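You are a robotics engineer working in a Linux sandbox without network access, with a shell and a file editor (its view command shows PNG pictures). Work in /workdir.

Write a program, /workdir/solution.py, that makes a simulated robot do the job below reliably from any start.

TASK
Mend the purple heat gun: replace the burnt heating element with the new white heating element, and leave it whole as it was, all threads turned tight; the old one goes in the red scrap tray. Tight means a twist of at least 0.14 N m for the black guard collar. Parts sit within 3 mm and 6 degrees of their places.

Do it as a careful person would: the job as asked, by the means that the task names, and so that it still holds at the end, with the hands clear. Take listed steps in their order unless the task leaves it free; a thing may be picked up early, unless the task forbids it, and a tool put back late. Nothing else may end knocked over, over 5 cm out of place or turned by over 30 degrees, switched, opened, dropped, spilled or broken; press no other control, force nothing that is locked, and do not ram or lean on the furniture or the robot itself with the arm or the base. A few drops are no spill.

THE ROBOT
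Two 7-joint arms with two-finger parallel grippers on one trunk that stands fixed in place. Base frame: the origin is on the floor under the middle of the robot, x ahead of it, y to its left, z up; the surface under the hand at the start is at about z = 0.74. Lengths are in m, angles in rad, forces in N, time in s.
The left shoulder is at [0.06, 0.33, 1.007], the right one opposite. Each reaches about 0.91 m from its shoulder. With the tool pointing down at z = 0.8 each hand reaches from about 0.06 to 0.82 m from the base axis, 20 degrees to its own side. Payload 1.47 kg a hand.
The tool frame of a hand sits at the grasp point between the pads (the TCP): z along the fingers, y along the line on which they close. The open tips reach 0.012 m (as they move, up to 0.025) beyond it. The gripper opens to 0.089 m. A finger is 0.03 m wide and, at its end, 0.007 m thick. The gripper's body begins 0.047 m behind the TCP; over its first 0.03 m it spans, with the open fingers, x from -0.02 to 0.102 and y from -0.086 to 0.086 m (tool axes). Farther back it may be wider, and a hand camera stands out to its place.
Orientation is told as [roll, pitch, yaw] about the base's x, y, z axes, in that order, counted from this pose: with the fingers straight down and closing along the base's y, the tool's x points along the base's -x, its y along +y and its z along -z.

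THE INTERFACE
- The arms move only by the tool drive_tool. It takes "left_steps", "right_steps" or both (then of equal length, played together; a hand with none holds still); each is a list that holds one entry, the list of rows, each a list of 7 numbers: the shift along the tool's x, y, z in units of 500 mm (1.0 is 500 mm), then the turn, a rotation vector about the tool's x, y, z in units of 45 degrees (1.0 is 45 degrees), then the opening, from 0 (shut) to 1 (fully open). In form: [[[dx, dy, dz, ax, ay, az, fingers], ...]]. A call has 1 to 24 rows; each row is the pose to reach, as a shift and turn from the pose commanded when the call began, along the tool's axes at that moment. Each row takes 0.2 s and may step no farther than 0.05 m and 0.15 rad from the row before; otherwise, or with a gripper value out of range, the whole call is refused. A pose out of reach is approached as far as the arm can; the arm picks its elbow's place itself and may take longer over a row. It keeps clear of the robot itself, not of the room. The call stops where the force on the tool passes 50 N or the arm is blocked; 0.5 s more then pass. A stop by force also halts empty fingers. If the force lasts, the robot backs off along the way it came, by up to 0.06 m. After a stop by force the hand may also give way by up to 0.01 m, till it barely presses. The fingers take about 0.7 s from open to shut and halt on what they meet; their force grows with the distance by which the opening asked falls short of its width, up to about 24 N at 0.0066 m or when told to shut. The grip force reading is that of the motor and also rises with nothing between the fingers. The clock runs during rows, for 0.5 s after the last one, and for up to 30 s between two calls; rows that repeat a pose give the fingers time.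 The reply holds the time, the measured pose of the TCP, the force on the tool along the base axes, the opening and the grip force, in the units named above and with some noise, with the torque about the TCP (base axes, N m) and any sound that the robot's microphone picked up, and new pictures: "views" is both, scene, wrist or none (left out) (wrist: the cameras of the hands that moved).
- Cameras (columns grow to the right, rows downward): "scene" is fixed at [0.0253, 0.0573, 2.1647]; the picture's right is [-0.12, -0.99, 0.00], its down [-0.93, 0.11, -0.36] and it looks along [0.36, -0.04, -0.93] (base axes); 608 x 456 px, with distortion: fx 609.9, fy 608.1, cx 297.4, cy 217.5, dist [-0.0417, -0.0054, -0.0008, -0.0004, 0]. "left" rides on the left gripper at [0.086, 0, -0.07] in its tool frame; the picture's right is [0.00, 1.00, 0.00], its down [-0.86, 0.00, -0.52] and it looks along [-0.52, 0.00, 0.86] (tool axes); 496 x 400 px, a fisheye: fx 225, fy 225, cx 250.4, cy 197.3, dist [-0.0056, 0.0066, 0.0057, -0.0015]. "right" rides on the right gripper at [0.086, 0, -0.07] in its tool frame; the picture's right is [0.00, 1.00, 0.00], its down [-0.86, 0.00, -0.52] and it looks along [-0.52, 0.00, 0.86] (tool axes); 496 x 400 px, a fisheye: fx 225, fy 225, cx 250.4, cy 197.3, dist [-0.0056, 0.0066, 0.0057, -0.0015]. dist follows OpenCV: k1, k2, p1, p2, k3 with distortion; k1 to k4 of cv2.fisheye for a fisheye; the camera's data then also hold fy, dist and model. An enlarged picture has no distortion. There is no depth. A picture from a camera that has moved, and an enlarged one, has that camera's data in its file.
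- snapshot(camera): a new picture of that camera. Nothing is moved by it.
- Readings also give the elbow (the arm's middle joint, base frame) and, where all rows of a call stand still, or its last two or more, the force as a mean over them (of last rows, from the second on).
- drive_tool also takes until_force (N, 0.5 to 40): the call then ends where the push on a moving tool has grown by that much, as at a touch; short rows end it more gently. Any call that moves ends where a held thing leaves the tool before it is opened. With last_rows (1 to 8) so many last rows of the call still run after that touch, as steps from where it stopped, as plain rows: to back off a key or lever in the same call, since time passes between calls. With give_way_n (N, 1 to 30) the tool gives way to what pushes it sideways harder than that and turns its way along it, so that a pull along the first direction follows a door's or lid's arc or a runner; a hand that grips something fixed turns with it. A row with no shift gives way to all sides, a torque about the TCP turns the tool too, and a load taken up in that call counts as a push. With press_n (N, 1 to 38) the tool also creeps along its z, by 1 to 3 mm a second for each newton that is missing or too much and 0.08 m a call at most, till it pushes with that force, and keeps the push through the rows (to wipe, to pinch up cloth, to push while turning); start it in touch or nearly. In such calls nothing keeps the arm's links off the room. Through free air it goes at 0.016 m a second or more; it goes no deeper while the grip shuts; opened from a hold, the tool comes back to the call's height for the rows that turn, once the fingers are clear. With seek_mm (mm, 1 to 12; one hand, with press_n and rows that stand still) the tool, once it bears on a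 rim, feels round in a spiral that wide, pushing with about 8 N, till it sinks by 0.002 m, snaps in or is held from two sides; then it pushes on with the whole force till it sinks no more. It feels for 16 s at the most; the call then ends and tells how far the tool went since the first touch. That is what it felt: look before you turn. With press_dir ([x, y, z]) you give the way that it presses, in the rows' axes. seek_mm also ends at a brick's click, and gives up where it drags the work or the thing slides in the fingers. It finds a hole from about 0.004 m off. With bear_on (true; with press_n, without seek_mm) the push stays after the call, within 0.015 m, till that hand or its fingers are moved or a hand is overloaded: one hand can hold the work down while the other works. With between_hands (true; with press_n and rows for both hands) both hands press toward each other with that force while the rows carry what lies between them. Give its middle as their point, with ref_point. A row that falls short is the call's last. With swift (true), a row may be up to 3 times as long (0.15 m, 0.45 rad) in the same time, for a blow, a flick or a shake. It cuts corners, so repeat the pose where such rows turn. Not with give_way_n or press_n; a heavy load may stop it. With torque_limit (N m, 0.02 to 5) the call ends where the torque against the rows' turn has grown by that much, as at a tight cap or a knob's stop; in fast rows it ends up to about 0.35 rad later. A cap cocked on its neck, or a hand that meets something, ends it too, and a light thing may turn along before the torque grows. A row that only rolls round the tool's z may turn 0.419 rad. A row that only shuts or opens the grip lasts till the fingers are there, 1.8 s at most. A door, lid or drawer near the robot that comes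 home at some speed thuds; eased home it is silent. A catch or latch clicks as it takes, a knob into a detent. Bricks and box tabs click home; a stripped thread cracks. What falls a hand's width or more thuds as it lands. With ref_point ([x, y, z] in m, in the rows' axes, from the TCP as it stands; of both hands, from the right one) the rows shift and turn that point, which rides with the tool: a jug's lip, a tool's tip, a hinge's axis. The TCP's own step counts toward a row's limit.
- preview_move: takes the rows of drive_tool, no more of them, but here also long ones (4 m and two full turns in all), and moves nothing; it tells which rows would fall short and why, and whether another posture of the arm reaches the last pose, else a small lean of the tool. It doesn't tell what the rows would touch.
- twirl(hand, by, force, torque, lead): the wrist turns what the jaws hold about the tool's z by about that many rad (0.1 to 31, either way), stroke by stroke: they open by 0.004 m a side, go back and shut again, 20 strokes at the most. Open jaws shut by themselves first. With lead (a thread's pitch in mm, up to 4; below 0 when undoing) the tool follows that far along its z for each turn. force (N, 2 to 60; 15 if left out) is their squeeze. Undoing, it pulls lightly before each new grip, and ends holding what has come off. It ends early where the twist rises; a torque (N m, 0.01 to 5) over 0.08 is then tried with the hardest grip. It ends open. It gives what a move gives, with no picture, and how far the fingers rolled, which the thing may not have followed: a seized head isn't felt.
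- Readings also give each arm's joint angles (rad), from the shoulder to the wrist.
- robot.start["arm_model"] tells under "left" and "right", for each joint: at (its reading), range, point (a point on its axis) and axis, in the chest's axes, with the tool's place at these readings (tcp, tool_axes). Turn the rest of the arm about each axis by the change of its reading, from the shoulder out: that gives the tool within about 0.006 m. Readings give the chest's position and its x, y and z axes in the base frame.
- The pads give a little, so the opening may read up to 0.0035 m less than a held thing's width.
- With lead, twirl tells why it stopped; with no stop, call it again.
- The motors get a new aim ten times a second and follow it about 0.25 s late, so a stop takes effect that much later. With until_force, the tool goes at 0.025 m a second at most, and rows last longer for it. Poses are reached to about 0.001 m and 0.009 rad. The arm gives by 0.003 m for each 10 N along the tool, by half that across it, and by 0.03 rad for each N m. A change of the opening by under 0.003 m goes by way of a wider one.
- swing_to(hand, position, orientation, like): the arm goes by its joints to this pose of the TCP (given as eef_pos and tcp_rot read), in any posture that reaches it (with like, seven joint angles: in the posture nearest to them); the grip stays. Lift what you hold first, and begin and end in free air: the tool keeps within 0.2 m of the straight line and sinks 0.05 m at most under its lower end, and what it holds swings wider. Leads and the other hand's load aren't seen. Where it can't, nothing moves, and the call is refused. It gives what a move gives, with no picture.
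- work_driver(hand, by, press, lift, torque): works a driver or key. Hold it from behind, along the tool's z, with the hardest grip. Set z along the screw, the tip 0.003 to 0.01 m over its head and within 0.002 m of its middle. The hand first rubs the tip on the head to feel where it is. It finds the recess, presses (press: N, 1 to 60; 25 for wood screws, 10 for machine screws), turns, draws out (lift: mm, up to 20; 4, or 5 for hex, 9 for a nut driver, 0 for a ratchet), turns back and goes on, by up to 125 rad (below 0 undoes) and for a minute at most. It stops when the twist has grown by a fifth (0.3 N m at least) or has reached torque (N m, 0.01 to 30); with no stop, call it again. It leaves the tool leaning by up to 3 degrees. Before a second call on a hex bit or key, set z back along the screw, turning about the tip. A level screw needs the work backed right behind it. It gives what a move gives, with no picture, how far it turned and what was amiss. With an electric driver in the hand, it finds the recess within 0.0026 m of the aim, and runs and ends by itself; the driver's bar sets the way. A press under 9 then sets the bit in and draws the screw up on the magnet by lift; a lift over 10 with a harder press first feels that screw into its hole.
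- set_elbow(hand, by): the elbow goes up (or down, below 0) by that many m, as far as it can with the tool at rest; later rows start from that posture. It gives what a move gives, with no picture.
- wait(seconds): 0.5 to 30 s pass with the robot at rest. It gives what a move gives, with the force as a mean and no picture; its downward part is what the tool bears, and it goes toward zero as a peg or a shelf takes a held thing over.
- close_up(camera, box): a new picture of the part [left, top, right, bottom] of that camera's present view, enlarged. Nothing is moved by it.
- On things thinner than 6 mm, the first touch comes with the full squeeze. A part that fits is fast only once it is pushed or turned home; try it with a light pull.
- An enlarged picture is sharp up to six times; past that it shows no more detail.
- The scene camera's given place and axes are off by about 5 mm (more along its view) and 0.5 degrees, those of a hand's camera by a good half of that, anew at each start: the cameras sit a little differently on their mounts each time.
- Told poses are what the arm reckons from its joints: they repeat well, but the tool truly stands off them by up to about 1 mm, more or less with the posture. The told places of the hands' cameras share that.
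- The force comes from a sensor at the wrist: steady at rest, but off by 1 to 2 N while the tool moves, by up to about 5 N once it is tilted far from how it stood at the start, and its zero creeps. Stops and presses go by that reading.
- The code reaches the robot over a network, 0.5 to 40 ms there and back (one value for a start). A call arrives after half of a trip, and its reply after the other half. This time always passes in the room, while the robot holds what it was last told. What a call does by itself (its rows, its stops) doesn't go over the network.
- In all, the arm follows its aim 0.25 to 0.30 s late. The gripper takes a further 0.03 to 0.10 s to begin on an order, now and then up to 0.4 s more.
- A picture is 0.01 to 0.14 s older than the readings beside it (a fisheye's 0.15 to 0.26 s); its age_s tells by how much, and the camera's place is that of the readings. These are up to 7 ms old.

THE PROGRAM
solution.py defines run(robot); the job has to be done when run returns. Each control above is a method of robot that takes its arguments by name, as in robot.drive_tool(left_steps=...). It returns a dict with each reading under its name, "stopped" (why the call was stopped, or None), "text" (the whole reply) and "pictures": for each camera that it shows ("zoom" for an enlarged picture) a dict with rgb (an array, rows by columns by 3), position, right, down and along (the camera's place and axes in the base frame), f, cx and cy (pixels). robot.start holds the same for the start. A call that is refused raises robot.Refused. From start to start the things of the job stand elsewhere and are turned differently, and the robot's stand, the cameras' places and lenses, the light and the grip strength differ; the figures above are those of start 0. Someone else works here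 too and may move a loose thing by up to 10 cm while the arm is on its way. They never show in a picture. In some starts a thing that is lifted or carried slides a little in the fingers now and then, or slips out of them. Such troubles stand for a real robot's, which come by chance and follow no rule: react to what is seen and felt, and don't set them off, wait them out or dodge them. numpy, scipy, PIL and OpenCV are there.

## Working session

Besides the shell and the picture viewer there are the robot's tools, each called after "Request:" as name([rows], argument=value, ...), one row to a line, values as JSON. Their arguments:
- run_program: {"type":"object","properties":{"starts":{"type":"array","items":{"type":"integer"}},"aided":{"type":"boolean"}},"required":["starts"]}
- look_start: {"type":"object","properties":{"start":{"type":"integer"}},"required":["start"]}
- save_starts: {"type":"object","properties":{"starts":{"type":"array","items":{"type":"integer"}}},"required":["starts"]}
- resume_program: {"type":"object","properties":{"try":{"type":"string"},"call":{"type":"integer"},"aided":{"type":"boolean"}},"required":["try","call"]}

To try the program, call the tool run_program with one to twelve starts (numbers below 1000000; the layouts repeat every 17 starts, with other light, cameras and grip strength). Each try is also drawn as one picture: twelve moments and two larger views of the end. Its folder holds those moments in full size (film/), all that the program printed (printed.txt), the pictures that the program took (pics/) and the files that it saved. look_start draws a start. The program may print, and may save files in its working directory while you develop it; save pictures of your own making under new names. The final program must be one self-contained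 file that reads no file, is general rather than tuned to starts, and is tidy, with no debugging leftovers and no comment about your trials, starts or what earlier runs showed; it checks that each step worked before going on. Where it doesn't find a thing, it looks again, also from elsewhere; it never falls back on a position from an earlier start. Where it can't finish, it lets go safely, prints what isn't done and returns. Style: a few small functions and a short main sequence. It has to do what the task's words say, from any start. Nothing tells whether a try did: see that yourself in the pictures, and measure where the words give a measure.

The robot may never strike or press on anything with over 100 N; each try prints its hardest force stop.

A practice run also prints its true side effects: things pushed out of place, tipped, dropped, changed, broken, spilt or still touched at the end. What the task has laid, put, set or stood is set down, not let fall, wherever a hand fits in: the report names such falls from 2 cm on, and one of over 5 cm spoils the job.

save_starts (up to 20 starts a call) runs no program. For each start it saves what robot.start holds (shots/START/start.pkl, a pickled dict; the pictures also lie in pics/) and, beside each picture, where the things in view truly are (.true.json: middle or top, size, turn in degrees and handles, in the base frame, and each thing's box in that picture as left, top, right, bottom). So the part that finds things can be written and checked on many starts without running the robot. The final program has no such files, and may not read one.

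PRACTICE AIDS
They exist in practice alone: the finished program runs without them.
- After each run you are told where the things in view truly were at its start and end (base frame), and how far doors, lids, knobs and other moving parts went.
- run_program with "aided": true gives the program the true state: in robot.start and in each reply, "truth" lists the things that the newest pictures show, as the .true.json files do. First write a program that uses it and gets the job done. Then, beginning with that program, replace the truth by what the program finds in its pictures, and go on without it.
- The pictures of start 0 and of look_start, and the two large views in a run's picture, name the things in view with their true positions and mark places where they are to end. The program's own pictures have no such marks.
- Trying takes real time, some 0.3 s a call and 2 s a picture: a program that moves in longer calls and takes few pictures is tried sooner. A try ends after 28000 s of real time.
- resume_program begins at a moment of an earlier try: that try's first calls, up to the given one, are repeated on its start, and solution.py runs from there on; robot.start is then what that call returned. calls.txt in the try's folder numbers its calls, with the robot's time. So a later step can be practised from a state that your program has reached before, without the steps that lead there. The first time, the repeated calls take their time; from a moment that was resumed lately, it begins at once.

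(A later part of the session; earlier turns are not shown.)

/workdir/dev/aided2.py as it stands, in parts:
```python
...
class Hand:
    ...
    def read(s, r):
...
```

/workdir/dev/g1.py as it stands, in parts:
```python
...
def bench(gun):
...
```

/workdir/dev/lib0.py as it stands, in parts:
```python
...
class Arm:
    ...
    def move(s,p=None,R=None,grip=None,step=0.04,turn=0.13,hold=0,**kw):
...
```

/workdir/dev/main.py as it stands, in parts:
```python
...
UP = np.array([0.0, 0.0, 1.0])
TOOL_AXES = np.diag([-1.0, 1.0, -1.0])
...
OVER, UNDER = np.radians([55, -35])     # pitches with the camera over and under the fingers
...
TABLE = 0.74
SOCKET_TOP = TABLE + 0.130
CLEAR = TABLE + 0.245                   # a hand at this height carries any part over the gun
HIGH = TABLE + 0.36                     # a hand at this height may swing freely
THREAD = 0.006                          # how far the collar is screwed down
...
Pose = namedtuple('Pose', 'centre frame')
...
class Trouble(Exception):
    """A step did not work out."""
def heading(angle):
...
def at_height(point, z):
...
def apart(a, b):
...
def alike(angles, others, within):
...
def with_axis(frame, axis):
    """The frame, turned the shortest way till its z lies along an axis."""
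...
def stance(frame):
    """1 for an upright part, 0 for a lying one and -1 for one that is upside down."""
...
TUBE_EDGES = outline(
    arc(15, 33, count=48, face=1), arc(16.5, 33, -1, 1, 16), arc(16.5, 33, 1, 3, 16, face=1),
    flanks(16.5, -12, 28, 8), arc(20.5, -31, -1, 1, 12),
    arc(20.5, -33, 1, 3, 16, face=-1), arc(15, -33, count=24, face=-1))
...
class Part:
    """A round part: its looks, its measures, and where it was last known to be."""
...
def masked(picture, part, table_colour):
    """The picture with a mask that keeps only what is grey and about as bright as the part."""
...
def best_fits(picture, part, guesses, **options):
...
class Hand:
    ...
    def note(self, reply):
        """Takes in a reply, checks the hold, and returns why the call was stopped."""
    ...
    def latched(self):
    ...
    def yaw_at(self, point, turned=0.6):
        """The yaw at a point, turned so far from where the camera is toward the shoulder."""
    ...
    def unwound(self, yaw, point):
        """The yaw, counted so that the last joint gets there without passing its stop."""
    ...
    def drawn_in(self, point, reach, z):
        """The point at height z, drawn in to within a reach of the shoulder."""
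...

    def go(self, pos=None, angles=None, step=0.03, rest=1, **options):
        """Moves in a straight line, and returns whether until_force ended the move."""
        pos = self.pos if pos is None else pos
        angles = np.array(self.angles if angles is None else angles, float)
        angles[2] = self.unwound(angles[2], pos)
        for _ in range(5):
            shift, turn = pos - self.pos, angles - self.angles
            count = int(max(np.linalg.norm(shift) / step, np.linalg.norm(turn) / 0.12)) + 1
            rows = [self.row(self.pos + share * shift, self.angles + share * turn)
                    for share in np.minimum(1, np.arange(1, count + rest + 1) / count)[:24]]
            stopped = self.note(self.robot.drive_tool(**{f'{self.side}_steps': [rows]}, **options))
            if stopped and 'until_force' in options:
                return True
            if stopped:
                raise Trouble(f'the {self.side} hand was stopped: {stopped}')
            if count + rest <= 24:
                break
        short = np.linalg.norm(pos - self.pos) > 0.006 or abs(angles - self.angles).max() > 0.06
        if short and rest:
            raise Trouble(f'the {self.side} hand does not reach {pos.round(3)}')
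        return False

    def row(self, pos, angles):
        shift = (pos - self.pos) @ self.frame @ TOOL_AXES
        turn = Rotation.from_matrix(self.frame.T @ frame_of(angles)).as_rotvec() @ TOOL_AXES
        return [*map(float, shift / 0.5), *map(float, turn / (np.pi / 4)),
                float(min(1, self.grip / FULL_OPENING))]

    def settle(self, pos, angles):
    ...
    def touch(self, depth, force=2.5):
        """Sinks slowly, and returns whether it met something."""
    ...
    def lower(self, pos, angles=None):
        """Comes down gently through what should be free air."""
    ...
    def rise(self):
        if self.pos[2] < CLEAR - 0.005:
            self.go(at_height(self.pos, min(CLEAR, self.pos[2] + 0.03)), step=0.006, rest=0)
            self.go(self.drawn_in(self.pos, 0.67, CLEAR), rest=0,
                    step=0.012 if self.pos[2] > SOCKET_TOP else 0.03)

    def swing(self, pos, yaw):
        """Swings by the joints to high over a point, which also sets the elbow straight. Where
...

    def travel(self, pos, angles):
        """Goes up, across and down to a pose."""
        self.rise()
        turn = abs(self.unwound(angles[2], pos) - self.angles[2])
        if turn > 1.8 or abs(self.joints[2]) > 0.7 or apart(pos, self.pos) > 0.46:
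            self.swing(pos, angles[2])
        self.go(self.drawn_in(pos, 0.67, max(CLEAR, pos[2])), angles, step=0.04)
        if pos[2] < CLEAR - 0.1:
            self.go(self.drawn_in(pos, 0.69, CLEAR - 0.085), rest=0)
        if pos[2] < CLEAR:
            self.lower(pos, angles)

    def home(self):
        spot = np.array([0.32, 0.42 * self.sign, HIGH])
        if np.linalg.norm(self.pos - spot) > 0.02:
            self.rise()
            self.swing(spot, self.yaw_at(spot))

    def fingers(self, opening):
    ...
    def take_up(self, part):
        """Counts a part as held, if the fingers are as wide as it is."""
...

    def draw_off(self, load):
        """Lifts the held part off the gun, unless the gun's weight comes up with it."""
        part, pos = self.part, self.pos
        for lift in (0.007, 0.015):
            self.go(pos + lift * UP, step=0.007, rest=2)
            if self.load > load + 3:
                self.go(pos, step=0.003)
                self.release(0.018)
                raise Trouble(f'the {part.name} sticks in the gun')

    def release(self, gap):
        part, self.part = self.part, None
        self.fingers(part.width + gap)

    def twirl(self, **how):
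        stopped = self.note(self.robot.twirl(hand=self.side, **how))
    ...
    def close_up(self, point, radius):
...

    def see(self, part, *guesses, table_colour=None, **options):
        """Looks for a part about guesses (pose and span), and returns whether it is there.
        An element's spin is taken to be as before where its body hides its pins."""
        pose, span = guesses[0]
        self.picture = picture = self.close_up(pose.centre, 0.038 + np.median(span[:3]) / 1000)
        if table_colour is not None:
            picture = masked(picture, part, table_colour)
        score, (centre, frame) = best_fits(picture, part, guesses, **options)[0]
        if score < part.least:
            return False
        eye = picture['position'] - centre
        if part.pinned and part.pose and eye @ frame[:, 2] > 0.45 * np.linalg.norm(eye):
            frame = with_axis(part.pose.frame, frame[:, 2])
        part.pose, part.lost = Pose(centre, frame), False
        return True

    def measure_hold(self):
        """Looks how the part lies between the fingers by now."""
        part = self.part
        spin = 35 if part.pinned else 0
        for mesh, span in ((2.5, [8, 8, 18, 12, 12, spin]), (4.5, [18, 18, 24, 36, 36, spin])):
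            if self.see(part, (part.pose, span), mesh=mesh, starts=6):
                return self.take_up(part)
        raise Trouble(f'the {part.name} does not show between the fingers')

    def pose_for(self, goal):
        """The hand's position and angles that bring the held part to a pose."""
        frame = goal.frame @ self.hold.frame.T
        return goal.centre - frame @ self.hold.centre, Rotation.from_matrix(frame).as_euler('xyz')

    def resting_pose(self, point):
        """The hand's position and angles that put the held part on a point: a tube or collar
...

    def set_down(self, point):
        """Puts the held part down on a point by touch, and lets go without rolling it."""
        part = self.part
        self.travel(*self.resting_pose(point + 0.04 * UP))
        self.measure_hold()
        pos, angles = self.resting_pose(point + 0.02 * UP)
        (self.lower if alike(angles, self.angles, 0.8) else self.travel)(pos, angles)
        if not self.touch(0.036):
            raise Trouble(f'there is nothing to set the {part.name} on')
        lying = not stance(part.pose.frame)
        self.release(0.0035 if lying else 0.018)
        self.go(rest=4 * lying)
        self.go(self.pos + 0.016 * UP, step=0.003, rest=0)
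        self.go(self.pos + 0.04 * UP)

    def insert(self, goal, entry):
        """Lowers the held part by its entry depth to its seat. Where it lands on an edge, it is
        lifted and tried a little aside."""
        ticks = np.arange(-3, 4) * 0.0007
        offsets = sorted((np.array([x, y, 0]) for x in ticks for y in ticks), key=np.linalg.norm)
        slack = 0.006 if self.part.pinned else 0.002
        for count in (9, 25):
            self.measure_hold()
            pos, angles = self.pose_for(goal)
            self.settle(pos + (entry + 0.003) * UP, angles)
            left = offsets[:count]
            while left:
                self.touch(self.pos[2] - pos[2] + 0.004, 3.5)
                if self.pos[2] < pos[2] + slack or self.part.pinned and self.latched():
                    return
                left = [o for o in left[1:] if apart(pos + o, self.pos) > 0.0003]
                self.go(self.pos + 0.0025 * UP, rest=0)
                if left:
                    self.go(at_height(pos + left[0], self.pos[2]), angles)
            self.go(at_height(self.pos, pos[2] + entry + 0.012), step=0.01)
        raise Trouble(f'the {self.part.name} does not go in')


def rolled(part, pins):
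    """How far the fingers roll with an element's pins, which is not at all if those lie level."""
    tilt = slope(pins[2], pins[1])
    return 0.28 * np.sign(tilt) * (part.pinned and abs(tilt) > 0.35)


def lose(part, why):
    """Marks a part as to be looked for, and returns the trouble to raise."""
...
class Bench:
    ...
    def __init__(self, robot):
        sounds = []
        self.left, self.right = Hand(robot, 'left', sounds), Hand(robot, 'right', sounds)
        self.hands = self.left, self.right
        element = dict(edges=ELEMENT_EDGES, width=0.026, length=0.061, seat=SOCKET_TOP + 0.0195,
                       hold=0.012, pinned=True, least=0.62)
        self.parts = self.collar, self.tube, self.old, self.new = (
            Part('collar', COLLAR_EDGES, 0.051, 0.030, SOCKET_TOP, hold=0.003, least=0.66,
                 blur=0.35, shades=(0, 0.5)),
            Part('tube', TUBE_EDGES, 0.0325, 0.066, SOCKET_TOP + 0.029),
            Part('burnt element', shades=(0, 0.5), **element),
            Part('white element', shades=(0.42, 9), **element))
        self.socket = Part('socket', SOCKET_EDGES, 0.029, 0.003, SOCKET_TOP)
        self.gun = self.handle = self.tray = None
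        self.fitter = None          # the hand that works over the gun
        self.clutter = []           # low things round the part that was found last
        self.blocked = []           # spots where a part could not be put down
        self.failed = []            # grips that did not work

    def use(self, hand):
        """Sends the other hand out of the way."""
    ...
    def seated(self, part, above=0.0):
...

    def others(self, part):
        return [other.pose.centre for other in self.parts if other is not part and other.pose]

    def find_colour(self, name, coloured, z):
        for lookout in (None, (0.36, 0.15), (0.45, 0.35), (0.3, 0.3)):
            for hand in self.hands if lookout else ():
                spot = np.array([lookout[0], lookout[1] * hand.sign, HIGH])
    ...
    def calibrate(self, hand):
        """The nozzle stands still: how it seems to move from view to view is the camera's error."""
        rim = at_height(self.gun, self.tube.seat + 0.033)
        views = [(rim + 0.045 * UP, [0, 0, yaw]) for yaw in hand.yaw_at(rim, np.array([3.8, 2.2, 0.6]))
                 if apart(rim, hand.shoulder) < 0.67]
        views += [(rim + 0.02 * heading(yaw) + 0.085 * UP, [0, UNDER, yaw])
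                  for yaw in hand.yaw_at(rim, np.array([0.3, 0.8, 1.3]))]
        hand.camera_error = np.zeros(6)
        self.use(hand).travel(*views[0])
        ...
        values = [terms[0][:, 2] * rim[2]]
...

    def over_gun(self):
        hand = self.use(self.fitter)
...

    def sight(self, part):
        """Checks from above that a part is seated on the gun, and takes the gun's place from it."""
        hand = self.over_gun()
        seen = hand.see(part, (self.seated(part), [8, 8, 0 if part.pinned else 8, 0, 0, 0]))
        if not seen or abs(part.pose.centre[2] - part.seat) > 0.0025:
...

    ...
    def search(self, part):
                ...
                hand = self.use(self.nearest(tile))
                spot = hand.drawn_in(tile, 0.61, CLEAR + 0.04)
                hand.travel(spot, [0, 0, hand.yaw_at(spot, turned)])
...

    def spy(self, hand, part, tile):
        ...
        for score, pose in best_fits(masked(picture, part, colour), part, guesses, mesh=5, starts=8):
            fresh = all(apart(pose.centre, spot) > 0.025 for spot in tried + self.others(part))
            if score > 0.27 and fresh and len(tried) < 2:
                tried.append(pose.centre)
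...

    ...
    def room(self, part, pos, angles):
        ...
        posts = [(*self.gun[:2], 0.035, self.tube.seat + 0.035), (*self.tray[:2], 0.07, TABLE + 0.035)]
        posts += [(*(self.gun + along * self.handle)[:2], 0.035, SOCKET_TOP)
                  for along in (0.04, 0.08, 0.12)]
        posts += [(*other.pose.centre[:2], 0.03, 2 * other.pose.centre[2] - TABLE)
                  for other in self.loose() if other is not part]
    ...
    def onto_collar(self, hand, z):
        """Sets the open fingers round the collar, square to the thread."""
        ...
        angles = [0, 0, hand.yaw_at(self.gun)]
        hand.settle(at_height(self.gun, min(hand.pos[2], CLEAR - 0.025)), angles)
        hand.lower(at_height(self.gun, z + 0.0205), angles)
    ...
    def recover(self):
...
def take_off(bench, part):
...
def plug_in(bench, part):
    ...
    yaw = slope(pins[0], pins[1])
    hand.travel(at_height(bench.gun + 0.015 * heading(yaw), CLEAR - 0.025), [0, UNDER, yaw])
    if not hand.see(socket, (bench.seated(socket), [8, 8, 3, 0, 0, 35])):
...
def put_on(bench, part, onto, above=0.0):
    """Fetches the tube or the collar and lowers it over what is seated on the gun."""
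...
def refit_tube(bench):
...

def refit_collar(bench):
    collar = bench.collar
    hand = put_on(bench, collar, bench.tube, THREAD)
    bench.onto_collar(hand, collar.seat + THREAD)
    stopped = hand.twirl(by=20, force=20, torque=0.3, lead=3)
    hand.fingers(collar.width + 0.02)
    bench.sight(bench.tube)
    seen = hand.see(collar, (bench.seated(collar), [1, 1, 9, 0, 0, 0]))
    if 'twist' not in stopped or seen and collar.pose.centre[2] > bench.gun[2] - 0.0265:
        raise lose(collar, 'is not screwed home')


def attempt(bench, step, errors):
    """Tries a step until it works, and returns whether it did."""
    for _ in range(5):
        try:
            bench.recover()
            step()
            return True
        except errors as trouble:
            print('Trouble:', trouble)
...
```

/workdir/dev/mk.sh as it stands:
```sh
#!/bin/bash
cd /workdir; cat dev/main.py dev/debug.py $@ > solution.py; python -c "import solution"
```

View /workdir/dev/m0.png

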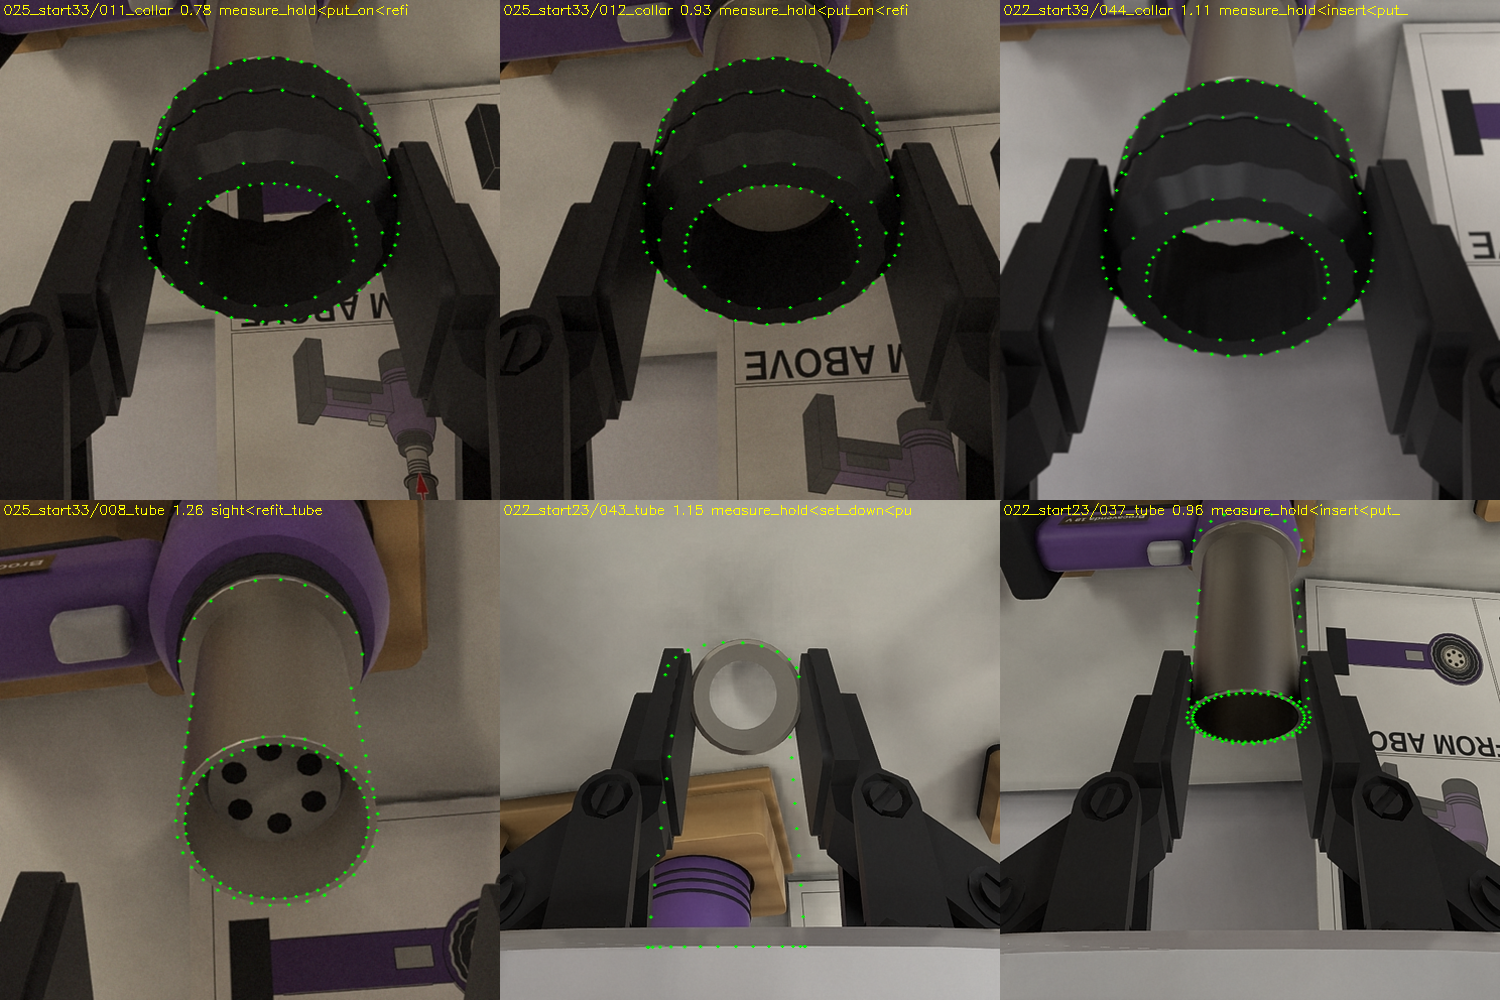

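```bash
cd /workdir; python - <<'E'
s=open('dev/main.py').read()
def rep(a,b,n=1):
    global s
    assert s.count(a)>=1,a
    assert n==0 or s.count(a)==n,(a,s.count(a))
    s=s.replace(a,b)
def between(a,b,new):
    global s
    i=s.index(a); j=s.index(b,i); s=s[:i]+new+s[j:]
rep("""CLEAR = TABLE + 0.245                   # a hand at this height carries any part over the gun
""","""CLEAR = TABLE + 0.272                   # at this height even a part that has slid clears the gun
REACH = 0.668                           # how far from its shoulder a hand gets at that height
""")
between("    def go(self, pos=None","    def row(self",'''    def drive(self, poses, **options):
        """Goes through poses (position, angles), and returns whether until_force ended that."""
        rows = [self.row(*pose) for pose in poses]
        stopped = self.note(self.robot.drive_tool(**{f'{self.side}_steps': [rows]}, **options))
        if stopped and 'until_force' not in options:
            raise Trouble(f'the {self.side} hand was stopped: {stopped}')
        return bool(stopped)

    def go(self, pos=None, angles=None, step=0.03, rest=1, **options):
        """Moves in a straight line, and returns whether until_force ended the move."""
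        pos = self.pos if pos is None else pos
        angles = np.array(self.angles if angles is None else angles, float)
        angles[2] = self.unwound(angles[2], pos)
        for _ in range(5):
            shift, turn = pos - self.pos, angles - self.angles
            count = int(max(np.linalg.norm(shift) / step, np.linalg.norm(turn) / 0.12)) + 1
            shares = np.minimum(1, np.arange(1, count + rest + 1) / count)[:24]
            if self.drive([(self.pos + s * shift, self.angles + s * turn) for s in shares], **options):
                return True
            if count + rest <= 24:
                break
        short = np.linalg.norm(pos - self.pos) > 0.006 or abs(angles - self.angles).max() > 0.06
        if short and rest:
            raise Trouble(f'the {self.side} hand does not reach {pos.round(3)}')
        return False

''')
rep("self.go(self.drawn_in(self.pos, 0.67, CLEAR), rest=0,","self.go(self.drawn_in(self.pos, REACH, CLEAR), rest=0,")
between("    def travel(self","    def home(self",'''    def travel(self, pos, angles):
        """Goes up, across and down to a pose."""
        if apart(pos, self.pos) > 0.01 or not alike(angles, self.angles, 0.2):
            self.rise()
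            turn = abs(self.unwound(angles[2], pos) - self.angles[2])
            if turn > 1.8 or abs(self.joints[2]) > 0.7 or apart(pos, self.pos) > 0.46:
                self.swing(pos, angles[2])
            self.go(self.drawn_in(pos, REACH, max(CLEAR, pos[2])), angles, step=0.04)
        if np.linalg.norm(pos - self.pos) > 0.003:
            self.lower(pos, angles)

''')
between("    def draw_off(self","    def release(self",'''    def draw_off(self, load):
        """Lifts the held part off the gun, unless the gun's weight comes up with it.
        An element is rocked, which frees it from its catch."""
        part, pos = self.part, self.pos
        tilts = np.array([1, 0, -1, 0] * 4 + [0, 0]) * 0.04 * part.pinned
        self.drive([(pos + min(k, 16) * 0.0005 * UP, self.angles + [0, tilt, 0])
                    for k, tilt in enumerate(tilts, 1)])
        if self.load < load + 3:
            self.go(pos + 0.016 * UP, step=0.007, rest=2)
        if self.load >= load + 3:
            self.go(pos, step=0.003)
            self.release(0.018)
            raise Trouble(f'the {part.name} sticks in the gun')

''')
between("    def see(self, part","    def pose_for(self",'''    def see(self, part, *guesses, table_colour=None, **options):
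        """Looks for a part about guesses (pose and span), and returns whether it is there.
        A held part's spin is taken to be as before where its pins don't tell it."""
        pose, span = guesses[0]
        self.picture = picture = self.close_up(pose.centre, 0.038 + np.median(span[:3]) / 1000)
        if table_colour is not None:
            picture = masked(picture, part, table_colour)
        score, (centre, frame) = best_fits(picture, part, guesses, **options)[0]
        if score < part.least * (0.8 if part is self.part else 1):
            return False
        eye = picture['position'] - centre
        hidden = eye @ frame[:, 2] > 0.45 * np.linalg.norm(eye)
        if part.pose and (hidden and part.pinned or part is self.part and not span[5]):
            frame = with_axis(part.pose.frame, frame[:, 2])
        part.pose, part.lost = Pose(centre, frame), False
        return True

    def measure_hold(self):
        """Looks how far the part has slid and swung in the fingers, and returns whether it shows."""
        part = self.part
        sunk = Pose(part.pose.centre - 0.014 * UP, with_axis(self.frame, part.pose.frame[:, 2]))
        seen = (self.see(part, (sunk, [32, 3, 28, 3, 60, 0]), (part.pose, [4, 4, 4, 4, 4, 0]),
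                         mesh=3.5, starts=8)
                and self.see(part, (part.pose, [4, 4, 6, 6, 6, 35 * part.pinned]), starts=4))
        if seen:
            self.take_up(part)
        return seen

''')
between("    def set_down(self","def rolled(",'''    def set_down(self, point):
        """Puts the held part down on a point by touch, and lets go without rolling it."""
        part, depth = self.part, 0.08
        self.travel(*self.resting_pose(point + 0.065 * UP))
        seen = self.measure_hold()
        if seen:
            (pos, angles), depth = self.resting_pose(point + 0.02 * UP), 0.036
            (self.lower if alike(angles, self.angles, 0.8) else self.travel)(pos, angles)
        if not self.touch(depth):
            raise Trouble(f'there is nothing to set the {part.name} on')
        lying = not stance(part.pose.frame)
        self.release(0.0035 if lying else 0.018)
        self.go(rest=4 * lying)
        self.go(self.pos + 0.016 * UP, step=0.003, rest=0)
        self.go(self.pos + 0.04 * UP)
        part.lost = not seen

    def rub(self):
        """Rubs the held part round a small spiral under a light push, and returns whether it sank."""
        start, angles = self.pos, self.angles
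        spiral = [start + 0.001 * s * heading(14 * s) for s in np.sqrt(np.arange(1, 25) / 24)]
        for points in np.split(np.array(spiral), 4):
            self.drive([(at_height(point, self.pos[2]), angles) for point in points],
                       press_n=3, press_dir=(-UP @ self.frame @ TOOL_AXES).tolist())
            if self.pos[2] < start[2] - 0.0015:
                return True
        return False

    def sink(self, z):
        """Feels its way down to a height, and returns whether it got there."""
        slack = 0.006 if self.part.pinned else 0.002
        for _ in range(4):
            self.touch(self.pos[2] - z + 0.004, 3.5)
            if self.pos[2] < z + slack or self.part.pinned and self.latched():
                return True
            if not self.rub():
                break
        return False

    def insert(self, goal, entry):
        """Lowers the held part by its entry depth to its seat. Where it stays on an edge, it is
        lifted and tried a little aside."""
        aims = [radius * heading(2 * np.pi * k / count)
                for radius, count in ((0, 1), (0.0012, 6), (0.0023, 8)) for k in range(count)]
        for count in (7, 15):
            if not self.measure_hold():
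                break
            pos, angles = self.pose_for(goal)
            z = pos[2] + entry + 0.003
            for aim in aims[:count]:
                self.settle(at_height(pos + aim, z), angles)
                if self.sink(pos[2]):
                    return
                z = self.pos[2] + 0.003
                self.go(at_height(self.pos, z), rest=0)
            self.go(at_height(self.pos, pos[2] + entry + 0.012), step=0.01)
        raise Trouble(f'the {self.part.name} does not go in')


''')
between("    def over_gun(self","    def sight(self",'''    def over_gun(self, z=CLEAR):
        hand = self.use(self.fitter)
        hand.travel(at_height(self.gun, z), [0, 0, hand.yaw_at(self.gun)])
        return hand

''')
rep("""        hand = self.over_gun()
        seen = hand.see(part, (self.seated(part), [8, 8, 0""","""        hand = self.over_gun(CLEAR - 0.035)
        seen = hand.see(part, (self.seated(part), [8, 8, 0""")
rep("spot = hand.drawn_in(tile, 0.61, CLEAR + 0.04)","spot = hand.drawn_in(tile, 0.61, CLEAR + 0.013)")
rep("if apart(rim, hand.shoulder) < 0.67]","if apart(rim, hand.shoulder) < REACH]")
rep("at_height(self.gun, min(hand.pos[2], CLEAR - 0.025))","at_height(self.gun, min(hand.pos[2], SOCKET_TOP + 0.09))")
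rep("0.015 * heading(yaw), CLEAR - 0.025), [0, UNDER, yaw])","0.015 * heading(yaw), SOCKET_TOP + 0.1), [0, UNDER, yaw])")
rep("""    def others(self, part):
        return [other.pose.centre for other in self.parts if other is not part and other.pose]
""","""    def others(self, part):
        return [other.pose.centre for other in self.parts if other is not part and other.pose]

    def along_gun(self):
        return [self.gun + along * self.handle for along in np.arange(0, 0.13, 0.02)]
""")
rep("""        posts += [(*(self.gun + along * self.handle)[:2], 0.035, SOCKET_TOP)
                  for along in (0.04, 0.08, 0.12)]
""","""        posts += [(*point[:2], 0.035, SOCKET_TOP) for point in self.along_gun()]
""")
rep("""            fresh = all(apart(pose.centre, spot) > 0.025 for spot in tried + self.others(part))
""","""            taken = tried + self.others(part) + self.along_gun()
            fresh = all(apart(pose.centre, spot) > 0.028 for spot in taken)
""")
rep("Part('tube', TUBE_EDGES, 0.0325, 0.066, SOCKET_TOP + 0.029),","Part('tube', TUBE_EDGES, 0.0325, 0.066, SOCKET_TOP + 0.029, least=1.0),")
between("def refit_collar(","def attempt(",'''def refit_collar(bench):
    collar = bench.collar
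    if not bench.fitter.latched():
        take_off(bench, collar)
        refit_tube(bench)
    hand = put_on(bench, collar, bench.tube, THREAD)
    bench.onto_collar(hand, collar.seat + THREAD)
    before = hand.pos[2]
    stopped = hand.twirl(by=20, force=20, torque=0.3, lead=3)
    gap = THREAD - (before - hand.pos[2])
    hand.fingers(collar.width + 0.02)
    if bench.sight(bench.tube).see(collar, (bench.seated(collar), [1, 1, 9, 0, 0, 0])):
        gap = collar.pose.centre[2] - collar.seat
    if 'twist' not in stopped or gap > 0.003:
        raise lose(collar, 'is not screwed home')
    if not hand.latched():
        raise Trouble('the element has come loose')


''')
rep("""    for _ in range(5):
        try:
            bench.recover()""","""    for _ in range(6):
        try:
            bench.recover()""")
open('dev/main.py','w').write(s)
E
grep -n "CLEAR" dev/main.py; sed -n '/^def plug_in/,/^def refit_collar/p' dev/main.py
```

```text
24:CLEAR = TABLE + 0.272                   # at this height even a part that has slid clears the gun
404:        if self.pos[2] < CLEAR - 0.005:
405:            self.go(at_height(self.pos, min(CLEAR, self.pos[2] + 0.03)), step=0.006, rest=0)
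406:            self.go(self.drawn_in(self.pos, REACH, CLEAR), rest=0,
429:            self.go(self.drawn_in(pos, REACH, max(CLEAR, pos[2])), angles, step=0.04)
710:    def over_gun(self, z=CLEAR):
717:        hand = self.over_gun(CLEAR - 0.035)
746:                spot = hand.drawn_in(tile, 0.61, CLEAR + 0.013)
900:            hand.travel(at_height(before + 0.17 * frame_of(angles)[:, 2], CLEAR), angles)
910:            elif hand.pos[2] < CLEAR - 0.005:
def plug_in(bench, part):
    hand, socket = bench.fetch(part), bench.socket
    hand.go(hand.pos + 0.03 * UP, step=0.006)
    hand.measure_hold()
    pins = frame_of([0, UNDER, 0]) @ hand.hold.frame[:, 1]
    yaw = slope(pins[0], pins[1])
    hand.travel(at_height(bench.gun + 0.015 * heading(yaw), SOCKET_TOP + 0.1), [0, UNDER, yaw])
    if not hand.see(socket, (bench.seated(socket), [8, 8, 3, 0, 0, 35])):
        raise Trouble('the socket does not show')
    way_round = np.sign(socket.pose.frame[:, 1] @ part.pose.frame[:, 1])
    goal = Pose(socket.pose.centre + (part.seat - socket.seat) * UP,
                socket.pose.frame * [way_round, way_round, 1])
    hand.go(hand.pose_for(goal)[0] + 0.03 * UP)
    hand.insert(goal, 0.011)
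    hand.touch(0.01, 10)
    if hand.latched():
        hand.release(0.02)
        hand.go(hand.pos + 0.05 * hand.frame[:, 2], step=0.015, rest=0)
    if not hand.latched():
        raise Trouble(f'the {part.name} has not snapped home')


def put_on(bench, part, onto, above=0.0):
    """Fetches the tube or the collar and lowers it over what is seated on the gun."""
    if not bench.on_gun(part):
        bench.sight(onto)
    hand = bench.fetch(part)
    bench.over_gun()
    hand.insert(Pose(bench.seated(part, above).centre, with_axis(part.pose.frame, UP)), 0.06)
    hand.release(0.018)
    return hand


def refit_tube(bench):
    if not bench.fitter.latched():
        take_off(bench, bench.tube)
        plug_in(bench, bench.new)
    put_on(bench, bench.tube, bench.new)
    if not bench.sight(bench.tube).latched():
        raise Trouble('the element has come loose')


def refit_collar(bench):
```

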